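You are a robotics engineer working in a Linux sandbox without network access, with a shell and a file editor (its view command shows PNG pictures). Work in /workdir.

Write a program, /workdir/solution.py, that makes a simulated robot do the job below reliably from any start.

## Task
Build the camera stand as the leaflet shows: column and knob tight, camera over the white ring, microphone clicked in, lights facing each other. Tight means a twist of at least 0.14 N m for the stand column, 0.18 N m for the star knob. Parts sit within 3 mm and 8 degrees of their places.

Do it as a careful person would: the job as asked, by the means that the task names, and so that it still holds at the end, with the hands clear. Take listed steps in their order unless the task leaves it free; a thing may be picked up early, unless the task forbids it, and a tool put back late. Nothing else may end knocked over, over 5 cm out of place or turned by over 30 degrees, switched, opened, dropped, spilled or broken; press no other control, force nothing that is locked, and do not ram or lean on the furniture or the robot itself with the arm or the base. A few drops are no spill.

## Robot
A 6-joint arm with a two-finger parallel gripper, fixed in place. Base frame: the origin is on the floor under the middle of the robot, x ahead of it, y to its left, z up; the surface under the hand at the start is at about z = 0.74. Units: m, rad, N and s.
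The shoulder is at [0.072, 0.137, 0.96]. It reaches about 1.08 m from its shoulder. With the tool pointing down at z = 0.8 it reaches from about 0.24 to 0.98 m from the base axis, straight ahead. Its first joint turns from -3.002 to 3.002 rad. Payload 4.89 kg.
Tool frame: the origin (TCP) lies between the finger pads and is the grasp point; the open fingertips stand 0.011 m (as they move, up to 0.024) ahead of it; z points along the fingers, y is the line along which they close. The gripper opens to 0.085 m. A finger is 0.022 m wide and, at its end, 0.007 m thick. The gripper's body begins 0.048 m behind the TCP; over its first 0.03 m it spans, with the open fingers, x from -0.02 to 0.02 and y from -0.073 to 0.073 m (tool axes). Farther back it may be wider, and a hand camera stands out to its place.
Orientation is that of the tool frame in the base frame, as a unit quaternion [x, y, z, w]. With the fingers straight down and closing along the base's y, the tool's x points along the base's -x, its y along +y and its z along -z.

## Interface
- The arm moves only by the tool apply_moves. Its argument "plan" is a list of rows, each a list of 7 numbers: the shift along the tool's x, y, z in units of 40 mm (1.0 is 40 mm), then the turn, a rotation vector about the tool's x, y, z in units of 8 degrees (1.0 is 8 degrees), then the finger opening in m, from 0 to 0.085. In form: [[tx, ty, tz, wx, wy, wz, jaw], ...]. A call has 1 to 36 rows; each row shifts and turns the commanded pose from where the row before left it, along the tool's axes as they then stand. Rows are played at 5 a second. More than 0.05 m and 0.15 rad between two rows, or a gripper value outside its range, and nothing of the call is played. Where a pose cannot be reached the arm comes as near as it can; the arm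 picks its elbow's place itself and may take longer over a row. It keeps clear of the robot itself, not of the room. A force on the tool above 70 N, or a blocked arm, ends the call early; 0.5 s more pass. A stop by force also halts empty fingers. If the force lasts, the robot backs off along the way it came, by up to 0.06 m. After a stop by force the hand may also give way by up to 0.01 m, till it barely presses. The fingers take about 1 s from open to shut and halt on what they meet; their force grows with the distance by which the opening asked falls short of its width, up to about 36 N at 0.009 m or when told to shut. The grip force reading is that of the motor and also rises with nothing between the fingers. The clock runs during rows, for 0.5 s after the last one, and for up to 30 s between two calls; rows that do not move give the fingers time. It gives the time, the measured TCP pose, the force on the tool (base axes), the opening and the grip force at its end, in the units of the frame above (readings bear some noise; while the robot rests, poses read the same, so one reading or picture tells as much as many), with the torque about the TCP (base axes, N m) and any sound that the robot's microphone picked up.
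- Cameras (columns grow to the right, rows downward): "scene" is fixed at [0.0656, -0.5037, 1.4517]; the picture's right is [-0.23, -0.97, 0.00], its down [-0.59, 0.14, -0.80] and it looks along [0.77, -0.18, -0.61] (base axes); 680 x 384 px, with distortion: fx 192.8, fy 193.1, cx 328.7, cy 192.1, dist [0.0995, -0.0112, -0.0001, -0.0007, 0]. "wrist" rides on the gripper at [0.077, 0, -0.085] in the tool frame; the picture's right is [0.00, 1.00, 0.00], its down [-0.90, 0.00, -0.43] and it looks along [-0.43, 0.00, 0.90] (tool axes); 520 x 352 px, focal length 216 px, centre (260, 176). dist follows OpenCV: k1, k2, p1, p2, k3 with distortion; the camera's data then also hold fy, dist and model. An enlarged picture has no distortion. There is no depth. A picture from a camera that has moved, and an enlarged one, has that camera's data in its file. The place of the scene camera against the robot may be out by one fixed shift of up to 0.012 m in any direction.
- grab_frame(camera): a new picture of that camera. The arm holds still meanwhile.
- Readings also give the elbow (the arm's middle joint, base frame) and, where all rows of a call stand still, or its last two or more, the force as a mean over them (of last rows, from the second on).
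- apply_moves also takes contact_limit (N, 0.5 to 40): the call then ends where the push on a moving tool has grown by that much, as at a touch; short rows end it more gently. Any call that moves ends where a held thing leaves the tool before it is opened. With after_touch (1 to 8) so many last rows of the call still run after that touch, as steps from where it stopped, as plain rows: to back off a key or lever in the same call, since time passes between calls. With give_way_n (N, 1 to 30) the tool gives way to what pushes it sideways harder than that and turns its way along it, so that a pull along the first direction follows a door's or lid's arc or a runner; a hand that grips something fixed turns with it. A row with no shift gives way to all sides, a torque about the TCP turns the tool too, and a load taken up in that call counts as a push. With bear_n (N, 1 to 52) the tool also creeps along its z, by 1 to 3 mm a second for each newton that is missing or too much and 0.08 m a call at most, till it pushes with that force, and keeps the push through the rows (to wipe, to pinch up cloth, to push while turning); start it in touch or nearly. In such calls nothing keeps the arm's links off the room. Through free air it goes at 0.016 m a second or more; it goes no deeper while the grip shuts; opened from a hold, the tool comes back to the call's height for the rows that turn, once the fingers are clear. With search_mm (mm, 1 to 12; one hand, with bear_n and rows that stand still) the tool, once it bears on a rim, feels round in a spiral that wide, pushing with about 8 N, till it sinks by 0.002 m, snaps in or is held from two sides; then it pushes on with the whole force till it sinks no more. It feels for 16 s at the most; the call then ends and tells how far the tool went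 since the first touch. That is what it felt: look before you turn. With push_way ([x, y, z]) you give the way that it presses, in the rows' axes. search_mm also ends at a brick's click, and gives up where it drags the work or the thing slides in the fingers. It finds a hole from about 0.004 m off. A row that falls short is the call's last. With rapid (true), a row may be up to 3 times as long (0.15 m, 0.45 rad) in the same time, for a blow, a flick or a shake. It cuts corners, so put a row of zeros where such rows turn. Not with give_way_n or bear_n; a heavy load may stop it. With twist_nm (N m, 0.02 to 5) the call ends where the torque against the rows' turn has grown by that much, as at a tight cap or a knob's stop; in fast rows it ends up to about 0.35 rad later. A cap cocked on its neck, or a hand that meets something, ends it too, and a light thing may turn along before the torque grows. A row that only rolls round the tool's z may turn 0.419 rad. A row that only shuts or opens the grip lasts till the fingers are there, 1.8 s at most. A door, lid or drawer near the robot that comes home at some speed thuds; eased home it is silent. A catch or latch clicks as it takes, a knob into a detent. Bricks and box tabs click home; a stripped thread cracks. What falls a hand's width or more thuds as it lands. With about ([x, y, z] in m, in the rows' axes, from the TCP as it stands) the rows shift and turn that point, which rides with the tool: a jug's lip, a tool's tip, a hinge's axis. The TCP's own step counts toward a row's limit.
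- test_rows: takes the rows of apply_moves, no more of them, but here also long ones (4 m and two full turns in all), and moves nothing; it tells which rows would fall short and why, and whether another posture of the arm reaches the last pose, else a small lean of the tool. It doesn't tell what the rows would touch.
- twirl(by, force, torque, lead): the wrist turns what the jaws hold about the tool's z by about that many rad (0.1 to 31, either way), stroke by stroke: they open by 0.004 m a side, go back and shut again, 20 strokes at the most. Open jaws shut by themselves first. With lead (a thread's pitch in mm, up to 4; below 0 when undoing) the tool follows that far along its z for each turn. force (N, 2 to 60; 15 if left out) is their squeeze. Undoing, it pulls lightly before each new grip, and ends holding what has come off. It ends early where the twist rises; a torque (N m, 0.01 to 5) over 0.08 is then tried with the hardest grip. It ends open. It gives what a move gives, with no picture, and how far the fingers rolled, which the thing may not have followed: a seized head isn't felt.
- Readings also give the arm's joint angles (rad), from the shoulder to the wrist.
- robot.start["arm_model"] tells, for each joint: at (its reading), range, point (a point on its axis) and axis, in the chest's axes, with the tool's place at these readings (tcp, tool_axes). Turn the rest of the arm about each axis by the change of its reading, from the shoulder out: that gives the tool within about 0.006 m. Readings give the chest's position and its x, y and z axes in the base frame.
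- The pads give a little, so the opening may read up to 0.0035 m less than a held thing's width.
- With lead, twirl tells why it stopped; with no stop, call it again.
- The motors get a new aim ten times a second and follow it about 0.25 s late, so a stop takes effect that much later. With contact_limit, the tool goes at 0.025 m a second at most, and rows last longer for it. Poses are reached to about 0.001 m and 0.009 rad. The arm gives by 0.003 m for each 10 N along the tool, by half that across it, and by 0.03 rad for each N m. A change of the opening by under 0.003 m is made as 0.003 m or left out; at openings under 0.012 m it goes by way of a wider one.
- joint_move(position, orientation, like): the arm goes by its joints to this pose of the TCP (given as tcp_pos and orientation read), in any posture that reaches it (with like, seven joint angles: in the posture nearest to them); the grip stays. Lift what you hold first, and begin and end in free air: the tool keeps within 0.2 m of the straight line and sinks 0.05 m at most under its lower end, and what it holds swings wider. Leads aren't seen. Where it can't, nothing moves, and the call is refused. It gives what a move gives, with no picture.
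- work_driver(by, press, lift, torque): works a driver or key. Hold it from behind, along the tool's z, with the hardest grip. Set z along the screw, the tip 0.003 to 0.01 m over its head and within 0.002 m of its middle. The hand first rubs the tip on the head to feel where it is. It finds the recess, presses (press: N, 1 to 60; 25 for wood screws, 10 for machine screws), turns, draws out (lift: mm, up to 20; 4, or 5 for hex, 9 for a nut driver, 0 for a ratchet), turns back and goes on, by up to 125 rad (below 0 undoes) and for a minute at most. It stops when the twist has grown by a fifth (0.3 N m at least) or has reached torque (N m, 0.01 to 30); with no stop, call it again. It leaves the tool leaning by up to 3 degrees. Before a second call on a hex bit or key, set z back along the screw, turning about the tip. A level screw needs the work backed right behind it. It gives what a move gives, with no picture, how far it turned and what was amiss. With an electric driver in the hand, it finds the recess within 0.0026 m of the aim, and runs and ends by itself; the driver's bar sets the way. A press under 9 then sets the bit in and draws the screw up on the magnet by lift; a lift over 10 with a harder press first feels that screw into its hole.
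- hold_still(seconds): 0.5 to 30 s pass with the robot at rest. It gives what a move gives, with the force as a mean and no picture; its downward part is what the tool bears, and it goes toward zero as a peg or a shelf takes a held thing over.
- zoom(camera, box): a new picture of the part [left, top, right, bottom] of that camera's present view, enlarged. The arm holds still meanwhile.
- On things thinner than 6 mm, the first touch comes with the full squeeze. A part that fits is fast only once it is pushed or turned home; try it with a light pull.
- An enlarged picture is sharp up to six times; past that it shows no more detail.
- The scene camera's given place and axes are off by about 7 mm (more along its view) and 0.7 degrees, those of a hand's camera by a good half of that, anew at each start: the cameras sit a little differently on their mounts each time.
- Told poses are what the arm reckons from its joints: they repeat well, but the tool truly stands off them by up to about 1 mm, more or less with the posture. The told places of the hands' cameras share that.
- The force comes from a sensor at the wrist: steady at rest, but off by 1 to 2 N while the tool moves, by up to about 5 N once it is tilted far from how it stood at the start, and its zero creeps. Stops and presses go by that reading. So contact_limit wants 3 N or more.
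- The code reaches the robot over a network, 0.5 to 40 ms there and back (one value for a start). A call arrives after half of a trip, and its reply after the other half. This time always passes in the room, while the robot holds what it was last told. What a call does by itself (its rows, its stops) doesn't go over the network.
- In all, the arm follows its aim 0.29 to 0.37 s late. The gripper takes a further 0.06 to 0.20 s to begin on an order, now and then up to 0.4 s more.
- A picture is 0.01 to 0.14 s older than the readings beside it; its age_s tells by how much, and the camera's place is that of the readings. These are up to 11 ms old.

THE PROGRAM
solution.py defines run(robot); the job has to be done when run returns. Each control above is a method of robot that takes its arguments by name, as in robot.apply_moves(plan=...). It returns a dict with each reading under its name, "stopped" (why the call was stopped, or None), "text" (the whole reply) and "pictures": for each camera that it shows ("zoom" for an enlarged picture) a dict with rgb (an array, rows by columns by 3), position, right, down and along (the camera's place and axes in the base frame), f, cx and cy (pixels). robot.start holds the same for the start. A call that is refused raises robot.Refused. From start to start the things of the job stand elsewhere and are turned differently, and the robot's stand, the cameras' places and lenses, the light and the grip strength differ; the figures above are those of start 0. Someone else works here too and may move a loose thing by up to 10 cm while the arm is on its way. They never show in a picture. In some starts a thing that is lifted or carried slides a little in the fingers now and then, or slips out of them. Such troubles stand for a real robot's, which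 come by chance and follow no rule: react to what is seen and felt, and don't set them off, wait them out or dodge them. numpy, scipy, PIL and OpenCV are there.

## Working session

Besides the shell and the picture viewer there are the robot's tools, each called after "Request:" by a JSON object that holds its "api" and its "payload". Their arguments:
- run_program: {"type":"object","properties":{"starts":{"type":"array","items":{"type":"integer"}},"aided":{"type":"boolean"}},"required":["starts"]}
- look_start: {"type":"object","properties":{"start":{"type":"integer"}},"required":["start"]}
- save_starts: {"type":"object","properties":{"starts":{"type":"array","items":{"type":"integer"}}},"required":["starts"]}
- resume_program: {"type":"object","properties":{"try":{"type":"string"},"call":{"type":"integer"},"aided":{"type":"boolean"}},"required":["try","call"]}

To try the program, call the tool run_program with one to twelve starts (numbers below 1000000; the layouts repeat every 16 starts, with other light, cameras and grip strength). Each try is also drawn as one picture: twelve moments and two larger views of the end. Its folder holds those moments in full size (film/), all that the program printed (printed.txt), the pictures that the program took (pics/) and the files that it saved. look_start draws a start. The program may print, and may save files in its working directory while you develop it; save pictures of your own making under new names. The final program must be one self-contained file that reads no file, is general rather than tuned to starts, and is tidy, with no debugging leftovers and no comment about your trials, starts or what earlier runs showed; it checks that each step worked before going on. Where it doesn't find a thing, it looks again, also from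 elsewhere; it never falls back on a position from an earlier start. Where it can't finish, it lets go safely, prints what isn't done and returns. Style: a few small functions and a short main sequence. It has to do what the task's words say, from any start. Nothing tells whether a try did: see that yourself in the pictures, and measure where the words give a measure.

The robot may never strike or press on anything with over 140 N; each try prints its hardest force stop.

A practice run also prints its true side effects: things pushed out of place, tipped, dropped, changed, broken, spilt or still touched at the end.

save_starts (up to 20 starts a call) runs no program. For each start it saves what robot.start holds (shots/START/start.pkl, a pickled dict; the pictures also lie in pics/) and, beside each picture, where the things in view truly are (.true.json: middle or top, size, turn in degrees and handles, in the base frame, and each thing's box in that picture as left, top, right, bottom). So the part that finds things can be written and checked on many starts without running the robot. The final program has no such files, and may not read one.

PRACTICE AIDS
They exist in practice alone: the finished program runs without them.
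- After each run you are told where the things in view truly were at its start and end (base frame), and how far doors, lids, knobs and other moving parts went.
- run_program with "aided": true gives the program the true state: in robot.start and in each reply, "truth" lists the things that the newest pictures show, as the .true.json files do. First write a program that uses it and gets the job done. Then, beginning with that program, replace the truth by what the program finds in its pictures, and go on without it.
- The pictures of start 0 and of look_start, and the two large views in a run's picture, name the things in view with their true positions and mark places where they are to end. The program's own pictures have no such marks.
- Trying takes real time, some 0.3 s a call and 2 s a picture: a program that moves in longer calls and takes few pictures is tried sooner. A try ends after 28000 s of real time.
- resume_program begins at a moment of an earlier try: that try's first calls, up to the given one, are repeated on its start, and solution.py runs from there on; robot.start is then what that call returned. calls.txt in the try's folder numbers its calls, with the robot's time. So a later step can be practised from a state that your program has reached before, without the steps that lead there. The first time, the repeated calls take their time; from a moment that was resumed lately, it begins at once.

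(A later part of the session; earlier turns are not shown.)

```bash
cd /workdir; cat src/a_geom.py src/b_shape.py src/c_parts.py
```

```text
"""Builds the camera stand of the leaflet from the parts that lie on the table.

Every thing is a model made of boxes and discs. The models are fitted to the edges in the wrist camera's pictures,
and grasps and paths are checked against them. Poses are 4 x 4 matrices; the models' sizes are given in mm.
"""
from collections import namedtuple
from contextlib import suppress
from functools import cache
from itertools import islice, product

import cv2
import numpy as np
from scipy.spatial.transform import Rotation

MM = 0.001
DEG = np.pi / 180
X, Y, Z = np.eye(3)
TABLE = 0.74


class Trouble(Exception):
    """A step did not work out."""


class Lost(Trouble):
    """A thing is not where it was thought to be."""


# ---------------------------------------------------------------- geometry

def shift(offset):
    pose = np.eye(4)
    pose[:3, 3] = offset
    return pose


def turn(vector):
    pose = np.eye(4)
    pose[:3, :3] = Rotation.from_rotvec(vector).as_matrix()
    return pose


def turn_about(point, vector):
    return shift(point) @ turn(vector) @ shift(-np.asarray(point))


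def inverse(pose):
    return np.linalg.inv(pose)


def carry(pose, points):
    return points @ np.swapaxes(pose[..., :3, :3], -1, -2) + (pose[:3, 3] if pose.ndim == 2 else pose[..., None, :3, 3])


def unit(vectors):
    return vectors / (np.linalg.norm(vectors, axis=-1, keepdims=True) + 1e-12)


def length(vectors):
    return np.linalg.norm(vectors, axis=-1)


def rotation_between(a, b):
    """The rotation vector, in the axes of pose a, that turns a into b."""
    return Rotation.from_matrix(a[:3, :3].T @ b[:3, :3]).as_rotvec()


def swing(a, b):
    """The shortest rotation vector that turns direction a into direction b."""
    across = np.cross(a, b)
    return unit(across) * np.arctan2(length(across), np.dot(a, b))


def ramp(values, low, high):
    return np.clip((values - low) / (high - low), 0, 1)


def grid(*axes):
    return np.stack(np.meshgrid(*axes, indexing="ij"), -1).reshape(-1, len(axes))


# ---------------------------------------------------------------- models

PLAIN, BLACK, RED, ORANGE, BRASS, WHITE, DARK, BLUE, HIDDEN = range(9)
Solid = namedtuple("Solid", "round centre half paint fillet mark")


def box(wide, deep, low, high, paint, at=(0, 0), fillet=0.0, round=False, mark=0):
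    return Solid(round, np.array([*at, (low + high) / 2]) * MM, np.array([wide, deep, high - low]) * MM / 2,
                 paint, fillet * MM, mark)


def disc(across, low, high, paint, at=(0, 0), fillet=0.0):
    return box(across, across, low, high, paint, at, fillet, round=True)


def mark(across, height, paint, at=(0, 0), facing=1, round=True):
    """An outline on a level face: the mouth of a hole or a printed line."""
    return box(across, across, height, height, paint, at, round=round, mark=facing)


def spread(half, spacing):
    count = max(2, int(2 * half / spacing))
    return ((np.arange(count) + 0.5) / count * 2 - 1) * half


def edges_of(solid, spacing):
    """Yields (point, tangent, normal of one face, normal of the other, radius) along a solid's edges."""
    half = solid.half - solid.fillet
    if solid.round:
        count = max(12, int(2 * np.pi * half[0] / spacing))
        for angle, side in product(np.arange(count) * 2 * np.pi / count, [solid.mark] if solid.mark else [1, -1]):
            out = np.array([np.cos(angle), np.sin(angle), 0])
            yield out * half[0] + side * half[2] * Z, np.cross(side * Z, out), side * Z, out, solid.fillet
        for height, side in product([] if solid.mark else spread(half[2], spacing), [1, -1]):
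            yield height * Z, side * Z, 0 * Z, 0 * Z, solid.half[0]
        return
    for (i, j), a, b in product([(2, 0), (2, 1), (0, 1)], [1, -1], [1, -1]):
        if not solid.mark or (i == 2 and a == solid.mark):
            one, other = a * np.eye(3)[i], b * np.eye(3)[j]
            tangent = np.cross(one, other)
            for step in spread(half[3 - i - j], spacing) if half[3 - i - j] > 1.5 * MM else []:
                yield (one + other) * half + step * tangent, tangent, one, other, solid.fillet


class Shape:
    """A union of upright boxes and discs."""

    def __init__(self, *solids, spacing=2.5):
        self.solids = solids = sorted(solids, key=lambda s: abs(s.mark))
        bodies = [s for s in solids if not s.mark]
        self.round, self.centres, self.halves, self.paints = (np.array([s[k] for s in bodies]) for k in range(4))
        self.low, self.high = (self.centres - self.halves).min(0), (self.centres + self.halves).max(0)
        self.middle, self.radius = (self.low + self.high) / 2, length(self.high - self.low) / 2
        rows = [(s.centre + p, t, a, b * (not s.mark) + a * abs(s.mark), r, s.paint, k)
                for k, s in enumerate(solids) if s.paint != HIDDEN for p, t, a, b, r in edges_of(s, spacing * MM)]
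        self.edges = [np.array(column) for column in zip(*rows)]
        self.skin = np.array([s.centre + p + r * unit(a + b) for s in bodies for p, _, a, b, r in edges_of(s, spacing * MM)])

    def distance(self, points):
        """Signed distance of points from the surface."""
        best = np.full(points.shape[:-1], np.inf)
        for is_round, centre, half in zip(self.round, self.centres, self.halves):
            x, y, z = np.moveaxis(np.abs(points - centre), -1, 0)
            x, y = (np.hypot(x, y) - half[0], -1.0) if is_round else (x - half[0], y - half[1])
            z = z - half[2]
            outside = np.sqrt(np.maximum(x, 0) ** 2 + np.maximum(y, 0) ** 2 + np.maximum(z, 0) ** 2)
            best = np.minimum(best, outside + np.minimum(np.maximum(np.maximum(x, y), z), 0))
        return best

    def pierce(self, starts, ways):
        """Where lines enter and leave each solid; a line that misses leaves before it enters."""
        start = starts[:, None] - self.centres
        way = np.where(np.abs(ways) < 1e-9, 1e-9, ways)[:, None]
        one, other = (-self.halves - start) / way, (self.halves - start) / way
        enter, leave = np.minimum(one, other).max(-1), np.maximum(one, other).min(-1)
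        a, b = (way[..., :2] ** 2).sum(-1), (start * way)[..., :2].sum(-1)
        square = b * b - a * ((start[..., :2] ** 2).sum(-1) - self.halves[:, 0] ** 2)
        root = np.sign(square) * np.sqrt(np.abs(square))
        return (np.where(self.round, np.maximum(enter, (-b - root) / a), enter),
                np.where(self.round, np.minimum(leave, (-b + root) / a), leave))

    def hides(self, points, eye, beyond=0.0):
        enter, leave = self.pierce(points, unit(eye - points))
        return ((leave > enter) & (leave > beyond) & (enter < length(eye - points)[:, None])).any(1)

    def outline(self, eye):
        """The edges that show from the eye: points, tangents, outward normals, paints and groups (by solid and direction)."""
        points, tangents, one, other, radii, paints, owners = self.edges
        sight = unit(eye - points)
        a, b = (one * sight).sum(1), (other * sight).sum(1)
        side, printed = ~one.any(1), (one == other).all(1) & one.any(1)
        crease = (a > 0.1) & (b > 0.1) & (printed | ((radii == 0) & (paints == PLAIN)))
        normals = unit(np.cross(tangents, sight)) * np.where((a < 0) & (b > 0), -1, 1)[:, None]
        points = points + normals * radii[:, None]
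        enter, leave = self.pierce(points + 0.4 * MM * (normals * ~crease[:, None] + (one + other) * crease[:, None]), sight)
        hit = (leave > enter) & (owners[:, None] != np.arange(len(self.round)))
        alike = hit & (self.paints == paints[:, None]) & (paints != PLAIN)[:, None]
        shows = ((a * b < 0) | side | crease) & ~(hit & (leave > 1.2 * MM)).any(1) & ~alike.any(1)
        shows &= np.abs((tangents * sight).sum(1)) < 0.93
        groups = 3 * owners + np.abs(tangents).argmax(1)
        return points[shows], tangents[shows], normals[shows], paints[shows], groups[shows]


def frame(outer, inner, low, high, paint, at):
    """Four walls round a square opening."""
    wall, middle = (outer - inner) / 2, (outer + inner) / 4
    return [solid for s in (middle, -middle) for solid in (box(outer, wall, low, high, paint, (at[0], at[1] + s)),
                                                           box(wall, outer, low, high, paint, (at[0] + s, at[1])))]


def ring(across, height, bore, paint, fillet=0.0):
    return Shape(disc(across, 0, height, paint, fillet=fillet), mark(bore, height, PLAIN), mark(bore, 0, PLAIN, facing=-1))


class Kind:
    """rests: the sides that may be up, the usual one first. spins: how many turns about z look the same."""

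    def __init__(self, name, shape, rests=(Z,), spins=1, holds=()):
        self.name, self.shape, self.rests, self.spins, self.holds = name, shape, rests, spins, holds
        self.turns = np.array([turn(k * 2 * np.pi / spins * Z) for k in range(spins)])


# A place for the fingers on a part. One that isn't firm only serves to fetch the part.
Hold = namedtuple("Hold", "height width yaw along leans firm endwise", defaults=[0, 0, range(-165, 181, 15), True, False])
ROUND = 24
STUD, WHITE_RING, SOCKETS = (0, 70), (0, -45), [(115, -45), (-115, -45)]
PIN, JACK, CRADLE = (0, 70), (0, -60), (0, -115)
POST_HOLDERS, MIC_HOLDER = [(-80, 115), (-20, 115)], (-75, 110)

BASE = Kind("base", Shape(
    box(280, 220, 0, 18.3, HIDDEN), box(280, 220, 18, 18, DARK, mark=1), disc(44, 18, 25, PLAIN, STUD), disc(10, 25, 37, PLAIN, STUD),
    mark(101.5, 18.6, WHITE, WHITE_RING), mark(93.5, 18.6, DARK, WHITE_RING),
    *[box(26, 26, 18, 41, BLACK, at) for at in SOCKETS], spacing=2))
POST_BOARD = Kind("white board", Shape(
    box(260, 330, 0, 8, PLAIN), *[box(28, 28, 8, 28, PLAIN, at) for at in POST_HOLDERS], disc(9, 8, 19, PLAIN, (70, 100)), spacing=3))
MIC_BOARD = Kind("cream board", Shape(
    box(260, 330, 0, 8, PLAIN), disc(24, 8, 20, PLAIN, MIC_HOLDER), mark(6.5, 20, DARK, MIC_HOLDER), spacing=3))
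LEAFLET = Kind("leaflet", Shape(box(420, 3, 0, 297, WHITE), box(420, 60, 30, 297, HIDDEN, (0, 30)), spacing=4), [unit(np.array([0, -0.45, 0.89]))])
COLUMN = Kind("stand column", Shape(
    disc(28, 0, 90, PLAIN), disc(30, 90, 130, BLACK), disc(12, 130, 170, PLAIN), disc(8, 170, 185, PLAIN)),
    [X, Z], ROUND, [Hold(68, 28), Hold(122, 30, leans=[0])])
COLLAR = Kind("stop collar", ring(34, 16, 13, RED, 0.5), [Z, X], ROUND, [Hold(8, 34)])
WASHER = Kind("brass washer", ring(28, 9, 13, BRASS, 0.5), [Z, X], ROUND, [Hold(5, 28)])
WEIGHT = Kind("counterweight", ring(34, 22, 10, PLAIN), [Z, X], ROUND, [Hold(12, 34)])
ARM = Kind("camera arm", Shape(
    disc(34, 0, 18, BLACK), box(22, 178, 0, 14, BLACK, (0, -3), 0.5), disc(8, 14, 34, PLAIN, PIN),
    disc(16, 14, 24, PLAIN, JACK), mark(7, 24, DARK, JACK),
    *frame(52, 45, 0, 18, BLACK, CRADLE), *frame(52, 28, 0, 4, BLACK, CRADLE)),
    [Z, -Z, X, -X], 1,
    [Hold(7, 22, 90, -33), Hold(7, 22, 270, -33), *[Hold(20, 16, yaw, JACK[1], range(-45, 46, 15), False) for yaw in range(0, 360, 45)]])
KNOB = Kind("star knob", Shape(
    disc(21, 0, 13, BLACK), disc(37.5, 13, 30, BLACK, fillet=2.5),
    *[disc(16.5, 13, 30, BLACK, 12.7 * turn(k * 60 * DEG * Z)[:2, 0], 2.5) for k in range(6)]),
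    [Z, -Z, Y, unit(np.array([0, 0.76, 0.65]))], 6, [Hold(21, 42), Hold(21, 42, 30)])
CUBE = Kind("cube camera", Shape(
    disc(24, 0, 8, BLACK), box(42, 42, 8, 43.7, ORANGE, fillet=3), box(34, 34, 43.7, 44, BLACK)),
    [Z, -Z, X, unit(np.array([0.64, 0, 0.77]))], 4, [Hold(30, 42)])
MIC = Kind("microphone", Shape(
    disc(6, 0, 9, BRASS), disc(16, 9, 33, BLACK), disc(22, 32, 50, BLACK, fillet=3), disc(22, 40, 64, BLACK, fillet=6.5)),
    [X], ROUND, [Hold(45, 22), *[Hold(32, 64, 0, side, [90], False, True) for side in (-5, 0, 5)]])
POST = Kind("lamp post", Shape(box(14, 14, 0, 100, PLAIN)), [Z, X], 4, [Hold(85, 14)])
LIGHT = Kind("film light", Shape(
    box(26, 26, 0, 17, BLACK), box(54, 26, 16, 56, BLACK, fillet=2.5), box(48, 1.5, 19.5, 52.5, WHITE, (0, -13.7), fillet=0.7)),
    [Z, -Z, Y, -Y, X, -X], 1, [Hold(40, width, yaw) for yaw, width in ((0, 28), (90, 54), (180, 28), (270, 54))])

ROOM = Kind("table and walls", Shape(
    box(3000, 3000, -100, 0, HIDDEN), box(200, 3000, 0, 900, HIDDEN, (620, 0)),
    *[box(1500, 200, 0, 900, HIDDEN, (0, side * 800)) for side in (1, -1)], spacing=300))

CAMERA_MOUNT = shift([0.0767, 0, -0.0843]) @ turn(-25.5 * DEG * Y) @ turn(90 * DEG * Z)


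def fingertip(jaw):
    """How far the fingertips stand ahead of the TCP at this opening."""
    return np.sqrt(0.0575 ** 2 - (jaw / 2 - 0.0055) ** 2) - 0.033


def hand_shape(jaw, margin=1.0):
    """The fingers, their links and the palm, in the tool frame."""
    tip, gap = fingertip(jaw) / MM, jaw / MM / 2
    solids = [box(76, 76, -140, -48, HIDDEN, round=True)]
    for side in (1, -1):
        solids += [box(22 + 2 * margin, 8 + 2 * margin, tip - 38, tip + margin, HIDDEN, (0, side * (gap + 4))),
                   box(40, 32, tip - 75, tip - 36, HIDDEN, (0, side * (gap + 15)))]
    return Shape(*solids)
```

```bash
cd /workdir; cat src/d_view.py src/e_find.py
```

```text
# ---------------------------------------------------------------- pictures and fitting

def paint_match(rgb):
    """How well colours agree with each paint, from 0 to 1; the last axis runs over the paints."""
    red, green, blue = np.moveaxis(rgb, -1, 0)
    bright, anything = rgb.max(-1), np.ones(red.shape, np.float32)
    chroma = (bright - rgb.min(-1)) / (bright + 20)
    hue = (green - blue) / (np.abs(red - blue) + 5)
    warm = ramp(chroma, 0.25, 0.42) * (red > green) * (red > blue)
    return np.stack([anything,
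                     ramp(bright, 105, 70) * ramp(chroma, 0.4, 0.25),
                     warm * ramp(hue, 0.22, 0.13),
                     warm * ramp(hue, 0.1, 0.18) * ramp(hue, 0.55, 0.45),
                     warm * ramp(hue, 0.45, 0.55),
                     ramp(bright, 60, 100) * ramp(chroma, 0.35, 0.22),
                     anything,
                     ramp((blue - red) / (blue + 20), 0.15, 0.28)], -1)


def unhidden(points, eye, things, beyond=0.0):
    """Which points the eye sees past these (shape, pose) pairs."""
    shows = np.ones(len(points), bool)
    for shape, pose in things:
        back = inverse(pose)
        shows[shows] = ~shape.hides(carry(back, points[shows]), carry(back, eye), beyond)
    return shows


class View:
    """A picture of the wrist camera, with the hand as it stood."""
    mount_error = np.eye(4)

    def __init__(self, picture, jaw):
        self.rgb = cv2.GaussianBlur(picture["rgb"].astype(np.float32), (0, 0), 0.7)
        self.told = shift(picture["position"])
        self.told[:3, :3] = Rotation.from_matrix(np.array([picture[k] for k in ("right", "down", "along")]).T).as_matrix()
        self.focal, self.centre = picture["f"], np.array([picture["cx"], picture["cy"]]) - 0.5
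        self.tool = self.told @ inverse(CAMERA_MOUNT)
        self.hand, self.held = hand_shape(jaw), []

    @property
    def pose(self):
        return self.told @ View.mount_error

    def project(self, points):
        local = carry(inverse(self.pose), points)
        depth = np.maximum(local[..., 2], 0.01)
        return local[..., :2] / depth[..., None] * self.focal + self.centre, depth

    def contains(self, pixels, margin=2):
        return ((pixels > margin) & (pixels < np.array(self.rgb.shape[1::-1]) - 1 - margin)).all(-1)

    def sees(self, points, others):
        eye = self.pose[:3, 3]
        return (self.contains(self.project(points)[0], 4) & unhidden(points, eye, [(self.hand, self.tool), *self.held]) &
                unhidden(points, eye, others, 2.5 * MM))

    def free_of_hand(self):
        """A mask of the pixels that the fingers don't cover."""
        mask = np.zeros(self.rgb.shape[:2], np.uint8)
        mask[3:-3, 3:-3] = 1
        for centre, half in zip(self.hand.centres[1:], self.hand.halves[1:]):
            corners = carry(self.tool, centre + (half + 2 * MM) * grid(*[[-1, 1]] * 3))
            cv2.fillConvexPoly(mask, cv2.convexHull(self.project(corners)[0].astype(np.int32)), 0)
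        return mask

    def colours(self, pixels):
        return cv2.remap(self.rgb, pixels.astype(np.float32), None, cv2.INTER_LINEAR, borderMode=cv2.BORDER_REPLICATE)


SAMPLES, EDGE_ERROR = 16, 0.25 * MM
Edges = namedtuple("Edges", "points pulls offsets strength pixel groups")


def measure_edges(shape, pose, view, reach, others=()):
    """Looks across each visible edge of a model for edges in the picture that suit its paint."""
    eye = view.pose[:3, 3]
    pixel, depth = view.project(carry(pose, shape.middle))
    if not view.contains(pixel, -view.focal * shape.radius / depth):
        return None
    points, tangents, normals, paints, groups = shape.outline(carry(inverse(pose), eye))
    points, tangents, normals = carry(pose, points), tangents @ pose[:3, :3].T, normals @ pose[:3, :3].T
    shows = view.sees(points, others)
    if shows.sum() < 6:
        return None
    points, tangents, normals, paints, groups = (a[shows] for a in (points, tangents, normals, paints, groups))
    pixels = view.project(points)[0]
    along = unit(view.project(points + tangents * MM)[0] - pixels)
    across = along[:, ::-1] * [1, -1]
    gain = ((view.project(points + normals * 0.1 * MM)[0] - pixels) * across).sum(1) / (0.1 * MM)
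    across, pixel = across * np.sign(gain)[:, None], 1 / np.abs(gain)
    stride = max(1.0, reach / np.median(pixel) / 25)
    count = int(np.clip(reach / np.median(pixel) / stride, 3, 25))
    steps = np.arange(-count - 3, count + 4) * stride
    line = pixels[:, None] + steps[:, None] * across[:, None]
    profile = sum(view.colours(line + k * along[:, None]) for k in (-2, -1, 0, 1, 2)) / 5
    change = (profile[:, 2:] - profile[:, :-2]) / (profile[:, 2:] + profile[:, :-2] + 60).mean(-1, keepdims=True)
    polarity = np.select([np.isin(paints, (BLACK, DARK)), paints == WHITE], [1, -1], 0)[:, None]
    slope = np.where(polarity != 0, np.maximum(change.mean(-1) * polarity, 0), length(change) / 1.7)
    before, here, after = slope[:, 1:-3], slope[:, 2:-2], slope[:, 3:-1]
    inside = np.take_along_axis(paint_match(profile[:, :-6]), paints[:, None, None], -1)[..., 0]
    strength = (here >= before) * (here > after) * here ** 2 / (here ** 2 + 0.025 ** 2) * inside
    fraction = np.clip((after - before) / (2 * (2 * here - before - after) + 1e-9), -0.5, 0.5)
    offsets = (steps[3:-3] + fraction * stride) * pixel[:, None]
    return Edges(points, normals, offsets, strength * (0.6 + 0.4 * ramp(here, 0, 0.15)), pixel * stride, groups)


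def balance(groups):
    """Weights that keep long edges from outvoting short ones."""
    weights = 1 / np.sqrt(np.bincount(groups)[groups])
    return weights / weights.sum()


def pull(edges, moved, width):
    """For each model edge: the offset of the picture's edge that it is drawn to, and the weight of that."""
    width = np.maximum(width, 0.9 * edges.pixel)[:, None]
    weights = edges.strength * np.exp(-0.5 * ((edges.offsets - moved[:, None]) / width) ** 2)
    precision = SAMPLES * balance(edges.groups) / np.maximum(EDGE_ERROR, 0.9 * edges.pixel) ** 2
    return (weights * edges.offsets).sum(1) / (weights.sum(1) + 1e-9), weights.max(1) * precision


def solve(found, jacobians, slack, drift, reach):
    """Annealed least squares over the edges of several views, with a prior that undoes the drift so far."""
    step, prior = np.zeros(len(slack)), np.diag(1 / np.square(slack))
    for width in np.geomspace(reach * 0.6, max(reach / 5, EDGE_ERROR), 7):
        matrix, vector = prior.copy(), -prior @ drift
        for edges, jacobian in zip(found, jacobians):
            offsets, weights = pull(edges, jacobian @ step, width)
            matrix += jacobian.T @ (jacobian * weights[:, None])
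            vector += jacobian.T @ (weights * offsets)
        step = np.linalg.solve(matrix, vector)
    return step


def rigid_jacobian(edges, centre, axes=np.eye(3)):
    """How the edges move with a shift along and a turn about axes through the centre."""
    return np.hstack([edges.pulls @ axes, np.cross(edges.points - centre, edges.pulls) @ axes])


def agreement(shape, pose, views, others=(), width=0.6 * MM, few=12):
    """The share of a model's visible edges that the pictures bear out; it falls where only a few are visible."""
    found = [e for e in (measure_edges(shape, pose, v, 3 * width, others) for v in views) if e]
    if not found:
        return 0.0
    support = np.concatenate([(e.strength * np.exp(-0.5 * (e.offsets / np.maximum(width, e.pixel)[:, None]) ** 2)).max(1) for e in found])
    return support @ balance(np.concatenate([e.groups for e in found])) * len(support) / (len(support) + few)


def colour_agreement(shape, pose, views, others=()):
    """How well the colours inside a model's outline suit its paints, the worst paint counting most."""
    inner = (shape.centres[:, None] + shape.halves[:, None] * grid(*[[-0.6, 0, 0.6]] * 3)).reshape(-1, 3)
    totals = np.ones((2, HIDDEN + 1))
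    for view in views:
        eye = carry(inverse(pose), view.pose[:3, 3])
        enter, leave = shape.pierce(eye + 0 * inner, unit(inner - eye))
        enter[leave < enter] = 9
        points, paints = carry(pose, eye + unit(inner - eye) * enter.min(1)[:, None]), shape.paints[enter.argmin(1)]
        shows = view.sees(points, others) & (paints != HIDDEN)
        match = paint_match(view.colours(view.project(points)[0][None])[0])[shows, paints[shows]]
        totals += [np.bincount(paints[shows], weights, HIDDEN + 1) for weights in (match, None)]
    return (totals[0] / totals[1]).min()


def fit(shape, pose, views, slack, reach, others=(), axes=np.eye(3), centre=None):
    """Moves a model onto the pictures' edges. slack: the spread of its pose along and about the given axes.

    The outline may also look a little too wide or narrow all round, which must not be taken for nearness.
    """
    drift, centre = np.zeros(7), shape.middle if centre is None else centre
    while True:
        found = [e for e in (measure_edges(shape, pose, v, reach, others) for v in views) if e]
        point = carry(pose, centre)
        jacobians = [np.column_stack([rigid_jacobian(e, point, axes), np.ones(len(e.points))]) for e in found]
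        step = solve(found, jacobians, [*slack, 0.15 * MM], drift, reach)
        pose = shift(axes @ step[:3]) @ turn_about(point, axes @ step[3:6]) @ pose
        drift[:6] += step[:6]
        if reach < 1.3 * MM:
            return pose
        reach *= 0.55


def calibrate(shape, pose, views):
    """Finds how the camera sits on its mount from pictures, taken from all sides, of a thing that lies on the table."""
    slack, drift = [0.02, 0.02, 1e-5, 1e-4, 1e-4, 0.05] + [8 * MM] * 3 + [0.015] * 3, np.zeros(12)
    for reach in np.array([14, 10, 7, 4, 2.5, 1.5, 1.2]) * MM:
        seen = [(e, v.pose) for e, v in ((measure_edges(shape, pose, v, reach), v) for v in views) if e]
        jacobians = [np.hstack([rigid_jacobian(e, pose[:3, 3]), -rigid_jacobian(e, eye[:3, 3], eye[:3, :3])]) for e, eye in seen]
        step = solve([e for e, _ in seen], jacobians, slack, drift, reach)
        pose, drift = shift(step[:3]) @ turn_about(pose[:3, 3], step[3:6]) @ pose, drift + step
        View.mount_error = View.mount_error @ shift(step[6:9]) @ turn(step[9:])
    return pose


# ---------------------------------------------------------------- finding things

CELL, LAYER, LAYERS, HEADINGS = 2.5 * MM, 8 * MM, 17, 8
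SLABS = (BASE, POST_BOARD, MIC_BOARD)
FURNITURE = (*SLABS, LEAFLET)


class Thing:
    """A kind of thing at a pose; it unpacks to (shape, pose)."""

    def __init__(self, kind, pose):
        self.kind, self.shape, self.pose, self.score = kind, kind.shape, pose, 0.0

    def __iter__(self):
        return iter((self.shape, self.pose))

    @property
    def middle(self):
        return carry(self.pose, self.shape.middle)

    def skin(self, count=120):
        """Points spread over the surface."""
        points = self.shape.skin
        return carry(self.pose, points[::len(points) // count + 1])

    def distance(self, points):
        return self.shape.distance(carry(inverse(self.pose), points))


def resting(shape, up, yaw=0.0):
    """The pose in which a shape rests on the plane z = 0, over the origin, with this side up."""
    pose = turn(yaw * Z) @ turn(np.pi * X if up[2] < -0.99 else swing(up, Z)) @ shift(-shape.middle)
    return shift(-carry(pose, shape.skin)[:, 2].min() * Z) @ pose


class Volume:
    """The space over the table in level layers; each cell tells which edges and paints the pictures show there."""

    def __init__(self, views, centre, reach):
        xs, ys = (np.arange(c - r, c + r, CELL) for c, r in zip(centre, reach))
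        self.corner = np.array([xs[0], ys[0], TABLE])
        self.cells = np.zeros((HEADINGS + HIDDEN, LAYERS, len(xs), len(ys)), np.uint16)
        angles = np.arange(HEADINGS, dtype=np.float32)[:, None, None] * np.float32(np.pi / HEADINGS)
        sources = [(v, v.free_of_hand(), cv2.GaussianBlur(v.rgb, (0, 0), v.focal * CELL / (v.pose[2, 3] - TABLE) / 4)) for v in views]
        for layer in range(LAYERS):
            points = grid(xs, ys, [TABLE + layer * LAYER]).reshape(len(xs), len(ys), 3)
            total, count = np.zeros(self.cells[:, 0].shape, np.float32), np.full(points.shape[:2], 0.3, np.float32)
            for view, free, rgb in sources:
                pixels = view.project(points)[0].astype(np.float32)
                seen = cv2.remap(free, pixels, None, cv2.INTER_NEAREST)
                left, top, wide, high = cv2.boundingRect(seen)
                if min(wide, high) < 3:
                    continue
                part = np.s_[..., top:top + high, left:left + wide]
                flat = cv2.remap(rgb, pixels[part[1:]], None, cv2.INTER_LINEAR)
                along, across = (g / (flat.mean(-1, keepdims=True) + 30) for g in np.gradient(flat, axis=(0, 1)))
                oriented = (along ** 2 - across ** 2).mean(-1) * np.cos(2 * angles) + 2 * (along * across).mean(-1) * np.sin(2 * angles)
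                energy = (along ** 2 + across ** 2).mean(-1) + 0.04 ** 2
                total[part] += np.concatenate([np.maximum(oriented / energy, 0), np.moveaxis(paint_match(flat), -1, 0)]) * seen[part]
                count += seen
            self.cells[:, layer] = 255 * total / count

    def mean(self, lookups, floors, size):
        """The mean of the cells at these (channel, layer, x, y) offsets, for every place on each floor."""
        total = np.zeros((floors, *size), np.uint16)
        for channel, layer, x, y in lookups.tolist():
            total += self.cells[channel, layer:layer + floors, x:x + size[0], y:y + size[1]]
        return total * np.float32(1 / 255 / len(lookups))

    def match(self, pose, outline, floors, count):
        """How well an outline in a resting pose suits each place; yields the best scores with their poses."""
        points, tangents, normals, paints = outline
        points, tangents, normals = carry(pose, points), tangents @ pose[:3, :3].T, normals @ pose[:3, :3].T
        headings = np.round((np.arctan2(tangents[:, 1], tangents[:, 0]) / np.pi + 0.5) * HEADINGS) % HEADINGS
        inside = points - 3.5 * MM * unit(normals * [1, 1, 0])
        low = np.append(np.round(points[:, :2].min(0) / CELL - 2) * CELL, 0)
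        edges, painted = (np.column_stack([channels, np.round((p - low)[:, [2, 0, 1]] / [LAYER, CELL, CELL])]).astype(int)
                          for channels, p in ((headings, points), (HEADINGS + paints, inside)))
        size = self.cells.shape[2:] - edges[:, 2:].max(0) - 2
        score = self.mean(edges, floors, size)
        coloured = painted[np.isin(paints, (BLACK, RED, ORANGE, BRASS))]
        if len(coloured):
            score *= 0.15 + self.mean(coloured[:16], floors, size)
        best = score.max(0)
        for _ in range(count):
            _, value, _, (y, x) = cv2.minMaxLoc(best)
            yield value, shift(self.corner - low + [x * CELL, y * CELL, score[:, x, y].argmax() * LAYER]) @ pose
            cv2.circle(best, (y, x), 8, 0, -1)

    def candidates(self, kind, up, floors):
        """Yields the likely poses of a kind of thing with this side up, the best first."""
        found, shape, rest = [], kind.shape, resting(kind.shape, up)
        sides = [shape.outline(carry(inverse(rest), eye)) for eye in grid([-1, 1], [-1, 1], [4])]
        *outline, groups = (np.concatenate(column) for column in zip(*sides))
        keep = np.flatnonzero((np.abs(outline[1] @ up) < 0.92) & (carry(rest, outline[0])[:, 2] < (LAYERS - floors) * LAYER))
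        keep = np.random.default_rng(0).choice(keep, min(len(keep), 64), False, balance(groups[keep]))
        spins = kind.spins if abs(up[2]) > 0.99 else 1
        yaws = np.arange(0, 2 * np.pi / spins - 1e-6, min(8 * MM / shape.radius, 15 * DEG))
        for yaw in yaws:
            found += self.match(turn(yaw * Z) @ rest, [column[keep] for column in outline], floors, 2 + 24 // len(yaws))
        chosen = []
        for _, pose in sorted(found, key=lambda entry: -entry[0])[:100]:
            if not any(alike(kind, pose, other) for other in chosen):
                chosen.append(pose)
                yield pose


def alike(kind, a, b):
    apart = length(carry(a, kind.shape.middle) - carry(b, kind.shape.middle))
    angle = length(swing(a[:3, 2], b[:3, 2]) if kind.spins > 1 else rotation_between(a, b))
    return apart < 12 * MM and angle < 25 * DEG


def overlap(a, b):
    if length(a.middle - b.middle) > a.shape.radius + b.shape.radius:
        return False
    return min(one.distance(np.vstack([other.skin(), carry(other.pose, other.shape.centres)])).min()
               for one, other in ((a, b), (b, a))) < -3 * MM


def heights(points, things):
    """How high points are over the table, a board or the base."""
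    floor = np.full(len(points), TABLE)
    for slab in (thing for thing in things if thing.kind in SLABS):
        half = slab.shape.halves[0]
        floor[(np.abs(carry(inverse(slab.pose), points)[:, :2]) < half[:2] - 4 * MM).all(1)] = TABLE + 2 * half[2]
    return points[:, 2] - floor


def settle(kind, pose, views, known, tilt=0.15):
    """Fits a roughly placed thing, which may not sink into what it lies on, and notes how strongly the pictures speak for it."""
    near = [other for other in known if other.distance(carry(pose, kind.shape.middle)) < 0.1 + kind.shape.radius]
    flat, free = [5 * MM, 5 * MM, 1e-5, 1e-4, 1e-4, 0.05], [3 * MM] * 3 + [tilt, tilt, 0.15]
    thing = Thing(kind, fit(kind.shape, pose, views, flat if kind in FURNITURE else free, 7 * MM, near))
    if kind not in FURNITURE and heights(thing.skin(), near).min() < -3 * MM:
        thing.pose = fit(kind.shape, shift(-heights(Thing(kind, pose).skin(), near).min() * Z) @ pose, views, flat, 7 * MM, near)
    thing.score = agreement(*thing, views, near, 0.8 * MM, 600 * kind.shape.radius) * (0.6 + 0.4 * colour_agreement(*thing, views, near))
    return thing


def levelled(thing):
    """The thing's pose, tipped onto the nearest of its sides."""
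    up = thing.pose[2, :3]
    sides = [Z, -Z, unit(up * [1, 1, 0])] if thing.kind.spins > 4 else [X, Y, Z, -X, -Y, -Z]
    return turn_about(thing.middle, swing(thing.pose[:3, :3] @ max(sides, key=up.dot), Z)) @ thing.pose


def polish(thing, views, known):
    """Tries a thing tipped, flipped and slid along its length, and returns what suits the pictures best."""
    kind, pose, middle = thing.kind, thing.pose, thing.shape.middle
    tips = [turn_about(thing.middle, min(6 * MM / kind.shape.radius, 0.35) * turn(k * 60 * DEG * Z)[:3, 0]) @ pose for k in range(6)]
    flips = [pose @ turn_about(middle, np.pi * axis) for axis in (X, Y, Z) if kind not in (COLLAR, WASHER, WEIGHT, POST)]
    flips += [pose @ turn_about(kind.shape.centres[1], np.pi * X)] if kind in (KNOB, CUBE, LIGHT) else []
    slides = [pose @ shift(step * MM * Z) for step in (-8, 8)]
    tried = [settle(kind, guess, views, known) for guess in [pose, *tips, *slides, *flips]]
    best = max(tried, key=lambda t: t.score + 0.02 * t.pose[2, 2] + 0.01 * (t is tried[0]))
    level = max((settle(kind, levelled(t), views, known, 1e-4) for t in (best, thing)), key=lambda t: t.score)
    return level if level.score > best.score - 0.025 else best


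def find(kind, volume, views, known, hints=(), doubted=()):
    """The things of this kind that the pictures bear out, apart from the known ones, the best first."""
    fixed = kind in FURNITURE
    solid = [thing for thing in known if kind is not BASE and (fixed or thing.kind not in (POST_BOARD, MIC_BOARD))]
    usual, *unusual = (volume.candidates(kind, up, 1 if fixed else 3) for up in kind.rests)
    tried = []
    for poses, count, bonus in [(hints, len(hints), 0.2 if kind is POST else 0.1), (usual, 8, 0.08), *[(p, 3, 0) for p in unusual]]:
        for pose in islice((p for p in poses if not any(overlap(Thing(kind, p), other) for other in solid)), count):
            thing = settle(kind, pose, views, known)
            if not any(overlap(thing, other) for other in solid):
                doubts = sum(other.kind is kind and alike(kind, thing.pose, other.pose) for other in doubted)
                tried.append((thing.score + bonus - 0.15 * doubts, thing))
    return [thing for _, thing in sorted(tried, key=lambda entry: -entry[0])]
```

```bash
cd /workdir; cat src/f_arm.py src/g_plan.py; cat dev/f.sh dev/s2.py
```

```text
# ---------------------------------------------------------------- the arm

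SHOULDER = np.array([0.06, 0, 0.96])
UPPER_ARM, FOREARM, SIDE_OFFSET, WRIST_LINK, TOOL_LENGTH = 0.425, 0.392, 0.1333, 0.1, 0.242
DOWN = turn(np.pi * Y)


def wrist_axes(position, pointing):
    """The wrist centre, the arm's forward and sideways directions and the axis of the second wrist joint."""
    wrist = position - TOOL_LENGTH * pointing - SHOULDER
    heading = np.arctan2(wrist[..., 1], wrist[..., 0]) - np.arcsin(np.minimum(SIDE_OFFSET / length(wrist[..., :2]), 1))
    forward = np.stack([np.cos(heading), np.sin(heading), 0 * heading], -1)
    sideways = np.cross(Z, forward)
    return wrist + SHOULDER, forward, sideways, unit(np.cross(pointing, sideways))


def posture(poses):
    """For tool poses: the room left to the joints' limits (rad), the last joint's angle, and the wrist's and elbow's places."""
    pointing = poses[..., :3, 2]
    wrist, forward, sideways, axis = wrist_axes(poses[..., :3, 3], pointing)
    knuckle = wrist - WRIST_LINK * axis
    out, up = ((knuckle - SHOULDER) * forward).sum(-1), knuckle[..., 2] - SHOULDER[2]
    cosine = (out ** 2 + up ** 2 - UPPER_ARM ** 2 - FOREARM ** 2) / (2 * UPPER_ARM * FOREARM)
    bend = np.arccos(np.clip(cosine, -1, 1))
    lift = np.arctan2(out, up) - np.arctan2(FOREARM * np.sin(bend), UPPER_ARM + FOREARM * np.cos(bend))
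    pitch = lift + bend - np.arctan2(-axis[..., 2], (axis * forward).sum(-1))
    roll = np.arctan2((poses[..., :3, 1] * axis).sum(-1), -(poses[..., :3, 0] * axis).sum(-1))
    room = np.min([bend - 0.25, 2.6 - bend, 3.0 - np.abs(roll), pitch + 0.2, 3.6 - pitch,
                   1.15 - np.abs(np.arcsin(np.clip((pointing * sideways).sum(-1), -1, 1)))], 0)
    elbow = SHOULDER + UPPER_ARM * (np.sin(lift)[..., None] * forward + np.cos(lift)[..., None] * Z)
    return room, roll, np.stack([wrist, knuckle, knuckle - SIDE_OFFSET * sideways, elbow], -2)


def glide(start, end, stride=0.035, swerve=0.11):
    """Poses on a straight line after start up to end; the last joint turns the way that keeps it within its range."""
    rolls = posture(np.array([start, end]))[1]
    count = int(max(length(end[:3, 3] - start[:3, 3]) / stride,
                    (length(swing(start[:3, 2], end[:3, 2])) + abs(rolls[1] - rolls[0])) / swerve)) + 1
    share = np.arange(1, count + 1)[:, None] / count
    position = start[:3, 3] + share * (end[:3, 3] - start[:3, 3])
    pointing = Rotation.from_rotvec(share * swing(start[:3, 2], end[:3, 2])).apply(start[:3, 2].copy())
    axis, roll = wrist_axes(position, pointing)[3], rolls[0] + share * (rolls[1] - rolls[0])
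    closing = np.sin(roll) * axis + np.cos(roll) * np.cross(axis, pointing)
    poses = np.tile(np.eye(4), (count, 1, 1))
    poses[:, :3] = np.stack([np.cross(closing, pointing), closing, pointing, position], -1)
    return poses


class Arm:
    """The robot, driven by absolute poses. aim is the pose that it was last told, pose the one that it reads."""

    def __init__(self, robot):
        self.robot, self.jaw, self.sounds = robot, 0.085, ""
        self.note(robot.start)
        self.aim = self.pose

    def note(self, reply):
        self.reply, self.width = reply, reply["grip_width"]
        self.force = np.array(reply.get("mean force", reply["force"]))
        self.pose = shift(reply["tcp_pos"]) @ turn(Rotation.from_quat(reply["orientation"]).as_rotvec())
        self.height = self.pose[2, 3]
        self.sounds += str(reply.get("heard", ""))
        return reply

    def rows(self, poses):
        rows = []
        for here, there in zip([self.aim, *poses], poses):
            step, spin = (inverse(here) @ there)[:3, 3], rotation_between(here, there)
            count = int(max(length(step) / 0.049, length(spin) / 0.148)) + 1
            for k in range(count):
                local = turn(-spin * k / count)[:3, :3] @ step
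                rows.append([*(local / count / 0.04).tolist(), *(spin / count / (8 * DEG)).tolist(), self.jaw])
        return rows

    def still(self, count):
        return [[0.0] * 6 + [self.jaw]] * count

    def follow(self, poses, **options):
        """Goes through the poses; tells whether it got to the last one without being stopped."""
        rows = self.rows(poses) + self.still(2)
        for first in range(0, len(rows), 36):
            if self.note(self.robot.apply_moves(plan=rows[first:first + 36], **options))["stopped"]:
                self.aim = self.pose
                return False
        self.aim = poses[-1]
        return True

    def travel(self, poses):
        """Moves through free air, where the reading also corrects the reckoned aim."""
        arrived = self.follow(poses)
        miss = self.pose[:3, 3] - self.aim[:3, 3]
        share = 1.0 if length(miss) > 2.5 * MM else 0.3
        self.aim = shift(share * miss) @ self.aim @ turn(share * rotation_between(self.aim, self.pose))
        return arrived

    def trim(self, goal, point):
        """The arm moves in steps of a millimetre: finds the step that puts a point of the tool frame nearest to its goal."""
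        for _ in range(4):
            miss = (carry(self.pose, point) - carry(goal, point)) * [1, 1, 0]
            if length(miss) > 0.55 * MM:
                self.follow([shift(-0.6 * miss) @ self.aim])

    def sink(self, height, force, stride=2.5 * MM):
        """Goes slowly straight down to this height, unless it is borne with this force before; tells whether it got there."""
        drops = np.arange(self.height - height, 0, -stride)[::-1]
        return not len(drops) or self.follow([shift(-drop * Z) @ self.aim for drop in drops], contact_limit=force)

    def press(self, force, **options):
        """Bears straight down with this force and eases off again."""
        self.note(self.robot.apply_moves(plan=self.still(20), bear_n=force, push_way=(-self.pose[2, :3]).tolist(), **options))
        self.aim = shift(-0.2 * MM * force * Z) @ self.pose
        log('pressed', self.force)
        self.ease_off()

    def ease_off(self):
        self.follow([shift((self.pose - self.aim)[2, 3] * Z) @ self.aim])

    def set_jaw(self, opening):
        self.jaw = float(np.clip(opening, 0, 0.085))
        self.note(self.robot.apply_moves(plan=self.still(4)))

    def picture(self, point=None, radius=0.0):
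        """A picture of the wrist camera, enlarged around a point if one is given."""
        if point is None:
            return View(self.robot.grab_frame(camera="wrist")["pictures"]["wrist"], self.width)
        lens = self.robot.start["pictures"]["wrist"]
        size = np.array(lens["rgb"].shape[1::-1], float)
        local = carry(inverse(self.pose @ CAMERA_MOUNT @ View.mount_error), point)
        middle = local[:2] / local[2] * lens["f"] + [lens["cx"], lens["cy"]]
        half = size / 2 * np.clip(lens["f"] * radius * length(local) / local[2] ** 2 / (size[1] / 2), 1 / 6, 0.9)
        middle = np.clip(middle, half, size - half)
        window = [*(middle - half).tolist(), *(middle + half).tolist()]
        return View(self.robot.zoom(camera="wrist", box=window)["pictures"]["zoom"], self.width)


def viewpoints(point, eye, count=24):
    """Tool poses whose camera stands at the eye and sees the point clear of the fingers, rolled all round."""
    sight = shift(eye) @ turn(swing(-Z, unit(point - eye))) @ DOWN
    return np.array([sight @ turn(k * 2 * np.pi / count * Z) @ turn(12 * DEG * Y) @ shift(-CAMERA_MOUNT[:3, 3])
                     for k in range(count)])


# ---------------------------------------------------------------- planning

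HOME = np.array([0.55, -0.1, 1.05])
FINGER_BALLS = ([(x, 3.75, -z, 4) for x in (-7, 0, 7) for z in (4, 11, 19, 27, 34)] +
                [(x, y, 0, 0) for x in (-11, 11) for y in (0, 7.5)] +
                [(s * x, y, -z, r) for s in (1, -1) for x, y, z, r in ((5, 7, 17, 7), (4, 11, 32, 9), (7, 19, 53, 14))])
BODY_BALLS = [(0, 45, -70, 24), (0, 18, -68, 20), (0, 0, -67, 20), (80, 20, -104, 30), (50, 10, -118, 28),
              (0, 5, -104, 44), (0, 5, -140, 46), (0, 5, -185, 48)]


def hand_balls(jaw):
    """Rows of x, y, z and radius that fill the hand at this opening."""
    fingers = np.array(FINGER_BALLS) * MM + [0, jaw / 2, fingertip(jaw), 0]
    side = np.vstack([fingers, np.array(BODY_BALLS) * MM])
    return np.vstack([side, side * [1, -1, 1, 1]])


def gaps(points, radii, things):
    """For each set of balls: the least gap between them and the things."""
    gap = np.full(points.shape[:-1], 0.2)
    for thing in things:
        local = carry(inverse(thing.pose), points)
        near = (np.abs(local - thing.shape.middle) < (thing.shape.high - thing.shape.low) / 2 + (radii + 0.03)[:, None]).all(-1)
        gap[near] = np.minimum(gap[near], thing.shape.distance(local[near]))
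    return (gap - radii).min(-1)


def clearance(tools, balls, things):
    """How far the balls, which ride on the tool, and the arm's links keep from the things."""
    links = posture(tools)[2]
    links = np.concatenate([links[:, :3], links[:, 2:3] + np.array([0.2, 0.4, 0.6])[:, None] * (links[:, 3:] - links[:, 2:3])], 1)
    return gaps(np.concatenate([carry(tools, balls[:, :3]), links], 1), np.append(balls[:, 3], [0.07] * 6), things)


Grip = namedtuple("Grip", "poses width cost firm")


@cache
def grips_of(kind):
    """The ways to hold a kind of thing: tool poses in its frame, one for each of its spins that look the same."""
    grips = []
    for hold, lean, depth in ((h, a * DEG, d) for h in kind.holds for a in h.leans for d in (1, 3.5, 6, 10, 15)):
        width = hold.width * MM
        pose = shift([0, hold.along * MM, hold.height * MM]) @ turn(hold.yaw * DEG * Z) @ turn(hold.endwise * 90 * DEG * X)
        pose = pose @ DOWN @ turn(lean * Y) @ shift((depth * MM - fingertip(width)) * Z)
        balls = hand_balls(width + 10 * MM)
        if depth + 11 * abs(np.cos(lean)) > 5 and (kind.shape.distance(carry(pose, balls[:, :3])) > balls[:, 3]).all():
            grips.append(Grip(kind.turns @ pose, width, 0.3 * (1 - depth / 15) ** 2, hold.firm))
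    return grips


def rate(tools, width, things, approach):
    """The cost of gripping or letting go at each tool pose; infinite where the hand doesn't fit or reach."""
    costs = np.full(len(tools), np.inf)
    room = np.minimum(posture(tools)[0], posture(approach(tools))[0])
    good = np.flatnonzero((room > 0.06) & (tools[:, 2, 2] < -0.1) & (np.abs(tools[:, 2, 1]) < 0.6))
    if len(good):
        tools, wide = tools[good], hand_balls(width + 10 * MM)
        gap = np.minimum(clearance(tools, np.vstack([hand_balls(width), wide]), things), clearance(approach(tools), wide, things))
        tilt = np.arccos(np.clip(-tools[:, 2, 2], -1, 1))
        costs[good] = (tilt ** 2 + 3 * tools[:, 2, 1] ** 2 + 0.6 * ramp(room[good], 0.5, 0) ** 2 + 0.25 * ramp(gap, 8 * MM, 1 * MM) +
                       6 * ramp(gap, 1.2 * MM, -1.5 * MM) + np.where(gap < -1.5 * MM, np.inf, 0))
    return costs


def backed_off(tools, distance=0.055):
    return tools @ shift(-distance * Z)


def raised(rise):
    return lambda tools: shift(rise * Z) @ tools


def ratings(kind, pose, things, approach=backed_off, like=DOWN):
    """For each grip: the least cost of holding a thing at a pose, and the spin for it."""
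    grips = grips_of(kind)
    tools, widths = pose @ np.array([grip.poses for grip in grips]), np.array([grip.width for grip in grips])
    costs = np.zeros(tools.shape[:2])
    for width in set(widths):
        costs[widths == width] = rate(tools[widths == width].reshape(-1, 4, 4), width, things, approach).reshape(-1, kind.spins)
    costs += 0.01 * posture(tools)[1] ** 2 + 0.02 * (3 - (tools[..., :3, :3] * like[:3, :3]).sum((-1, -2)))
    return costs.min(1), costs.argmin(1)


def spare_room(corners, balls, things):
    """By how much a way keeps clearer of the things than it must; near its ends it may be as close as they are."""
    path, ends = np.concatenate([glide(a, b, 0.01, 0.05) for a, b in zip(corners, corners[1:])]), np.array([corners[0], corners[-1]])
    if posture(path)[0].min() < min(0.03, posture(ends)[0].min() - 0.02):
        return -np.inf
    need = np.min([np.minimum(gap - 1.5 * MM + 0.15 * length(path[:, :3, 3] - end[:3, 3]), 20 * MM)
                   for gap, end in zip(clearance(ends, balls, things), ends)], 0)
    return (clearance(path, balls, things) - need).min()


def way_out(tool, balls, things):
    """A roomier pose that the tool gets to from a tight place in a straight line."""
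    ways = [-tool[:3, 2], *unit(grid([-1, 0, 1], [-1, 0, 1], [0.2, 1]))]
    return max((shift(far * way) @ tool for far in (0.05, 0.1) for way in ways),
               key=lambda out: 10 * min(spare_room([tool, out], balls, things), 0) + min(clearance(out[None], balls, things)[0], 0.03))


def ways(start, goal):
    """Yields the corners of ways between two poses: the straight one, then ever higher ones."""
    yield [start, goal]
    for rise, (pull, upright) in product((0, 0.04, 0.09, 0.15, 0.22), ((0, 0), (0.15, 0), (0.3, 0.5), (0.5, 1))):
        height = max(start[2, 3], goal[2, 3]) + rise
        over = [shift([*(end[:3, 3] + pull * (HOME - end[:3, 3]))[:2], height]) @ turn(upright * swing(end[:3, 2], -Z)) @
                shift(-end[:3, 3]) @ end for end in (start, goal)]
        yield [start, *over, goal]


def route(start, goal, balls, things):
    """The corners of a clear way for the tool."""
    best, most = None, -6 * MM
    for tight in (False, True):
        for corners in ways(*(way_out(end, balls, things) if tight else end for end in (start, goal))):
            spare = spare_room([start, *corners, goal], balls, things)
            if spare > most:
                best, most = [*corners, goal], spare
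            if spare > 0:
                return best
    if best is None:
        raise Trouble("there is no clear way for the hand")
    return best


def free_spots(things, count):
    """Roomy places on the boards and the base, well within reach."""
    spots = np.vstack([carry(slab.pose, grid(np.arange(-75, 76, 25) * MM, np.arange(-60, 61, 20) * MM, [2 * slab.shape.halves[0, 2]]))
                       for slab in things if slab.kind in SLABS])
    room = np.min([t.distance(spots + height * Z) + 3 * height * (t.kind in SLABS) for t in things for height in (0.03, 0.1)], 0)
    merit, chosen = np.minimum(room, 0.09) - 0.1 * np.abs(length(spots[:, :2]) - 0.62), []
    for spot in spots[np.argsort(-merit)]:
        if all(length(spot - other) > 0.1 for other in chosen):
            chosen.append(spot)
    return chosen[:count]


def stops(kind, ups, things, count):
    """Poses in which a thing may be set down with one of these sides up."""
    return np.array([shift(spot) @ resting(kind.shape, up, yaw)
                     for spot, up, yaw in product(free_spots(things, count), ups, np.arange(8) * 45 * DEG)])

#!/bin/bash
# f.sh run from to [width] [grep -v pattern]
awk -v a=$2 -v b=$3 '{n=substr($1,2)+0} n>=a && n<=b' /workdir/runs/$1/log.txt | grep -v -E "${5:-found|  <|pressed}" | cut -c1-${4:-150}; echo
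import re,glob,sys,collections
# compact summary: FINAL line's notable items, troubles, dab counts
for d in sorted(glob.glob(f'/workdir/runs/{sys.argv[1]}*')):
    L=open(d+'/log.txt').read().split('\n'); out=[]; n=collections.Counter(); k=''
    for l in L:
        m=re.search(r'STATE (\d+) (.*)',l)
        if m: k=m[1]+m[2].split()[-1][:4]
        if 'lowered' in l: n[k]+=1
        if 'caught False' in l: out.append(k+':uncaught')
        if re.search(r'(inspect|held|parent|arm yaw).*BAD',l): out.append(k+':BAD'+l.split()[2]+l.split()[0])
        if 'TROUBLE' in l: out.append(k+':T'+l.split()[0])
        if 'CRASH' in l: out.append('CRASH')
        if 'FINAL' in l: fin=[p.strip() for p in l.split('FINAL')[1].split(',') if 'FAIL' in p or re.search(r' [ty]-?[2-9]| [2-9]\.\d|unseen',p)]
    print(d.split('_start')[1],'; '.join(fin)[:110],'|',' '.join(out)[:150],'| dabs',{k:v for k,v in n.items() if v>1})
```

```bash
cd /workdir; python3 dev/s2.py 027; grep -n STATE runs/027_start30/log.txt | tail -4; dev/f.sh 027_start30 590 830 170 "found|  <|pressed|lowered|searched"
```

```text
20 washer 2.0 | 2coll:T[141 | dabs {}
21 light 2.3 | 2coll:T[143 5knob:uncaught 5knob:uncaught | dabs {'5knob': 3}
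27 washer 1.5 t180 FAIL | 2coll:T[132 4wash:T[304 4wash:BADinspect[363 4wash:T[368 4wash:BADinspect[421 4wash:BADheld[438 4wash:BADinspect[451 | dabs {}
30  | 1colu:BADinspect[66 1colu:T[66 10post:BADheld[611 10post:T[687 10post:BADheld[707 10post:T[784 10post:BADheld[788 11ligh:T[852 | dabs {'10post': 47}
34 arm 2.0; camera 2.4 |  | dabs {}
35  | 4wash:BADinspect[233 4wash:T[233 | dabs {'1colu': 3}
36  | 1colu:T[76 1colu:BADinspect[128 1colu:T[128 1colu:BADinspect[184 1colu:T[184 1colu:BADinspect[238 1colu:T[238 2coll:T[367 2coll:T[430 3arm:T[536 | dabs {}
38  | 1colu:T[79 3arm:T[260 12ligh:T[728 | dabs {}
39  | 4wash:T[217 | dabs {}
41 collar 2.2 |  | dabs {}
42  | 1colu:BADparent[78 1colu:T[78 3arm:T[242 3arm:T[285 3arm:BADinspect[338 3arm:BADheld[353 3arm:T[429 3arm:BADheld[438 3arm:T[461 | dabs {'3arm': 25}
43  |  | dabs {}
156:[541 1286s] ===== STATE 9 lamp post
167:[585 1355s] ===== STATE 10 lamp post
249:[835 1746s] ===== STATE 11 film light
274:[937 1948s] ===== STATE 12 film light
[597 1374s] inspect lamp post 0.6 err [-0.3 -0.5 -0. ] tilt 0v0 yaw -0.3 [ 0.158 -0.343 -0.357]
[597 1374s] grip lamp post 0.0 direct 0.0 lean 0 stop None
[600 1380s] grasped 0.0139 0.014 [ 0.93 -0.26  0.69] [ 0.1    0.208 -0.453]
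[610 1393s] parent base 0.7 err [-0.2 -0.7  0. ] tilt 0v0 yaw 0.1 [ 0.861 -0.456 -0.187] -0.0
[611 1393s] held lamp post 0.49 err [ 0.3 -0.9 13.5] tilt 1v1 yaw 0.2 BAD 0 [0.49 0.51 0.65] [-0.049 -0.245 -0.099] [-0.018  1.238 -0.018]
[613 1397s] trimmed [-0.5  0.1 30.9]
[687 1515s] TROUBLE the lamp post didn't go into its place
[695 1527s] arm yaw camera arm 0.86 err [ 0.1 -0.5 -0.1] tilt 0v0 yaw 0.6 0.39
[706 1543s] parent base 0.7 err [ 0.6 -0.8  0. ] tilt 0v0 yaw 0.1 [-0.124 -0.171  0.311] -0.0
[707 1543s] held lamp post 0.52 err [-1.8 -0.1 11.9] tilt 2v2 yaw 0.2 BAD 0 [0.52 0.52 0.57] [ 0.437 -0.606  0.306] [ 0.2  1.6 -0. ]
[710 1548s] trimmed [ 0.5 -0.2 33.8]
[784 1668s] TROUBLE the lamp post didn't go into its place
[788 1674s] held lamp post 0.33 err [-0.8  1.1 11.9] tilt 0v1 yaw -0.1 BAD 0 [0.33 0.33 0.44] [ 0.009 -0.083  0.058] [-0.091 -0.392 -0.002]
[791 1679s] set down [ 0.4  0.5 11.7] [0.8 0.1 0.5]
[799 1692s] arm yaw camera arm 0.8 err [ 0.2 -0.6 -0.2] tilt 0v0 yaw 0.5 0.37
[800 1696s] grip lamp post 0.03 direct 0.03 lean 0 stop None
[809 1706s] inspect lamp post 0.52 err [-0.4 -0.2 -0.1] tilt 0v0 yaw -0.4 [ -0.3  -2.  -11.9]
[809 1706s] grip lamp post 0.03 direct 0.03 lean 0 stop None
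[812 1713s] grasped 0.0139 0.014 [0.8  0.1  0.25] [-0.288  0.24  -0.144]
[819 1723s] parent base 0.71 err [-0.3 -0.8  0. ] tilt 0v0 yaw 0.1 [0.037 0.03  0.053] -0.0
[820 1723s] held lamp post 0.55 err [-0.4 -0.7 -0.2] tilt 0v0 yaw 0.3 0 [0.55 0.57 0.58] [ 0.049 -0.486  0.112] [ 0.164 -0.197 -0.04 ]
[823 1727s] trimmed [-0.3 -0.4 30.3]
```

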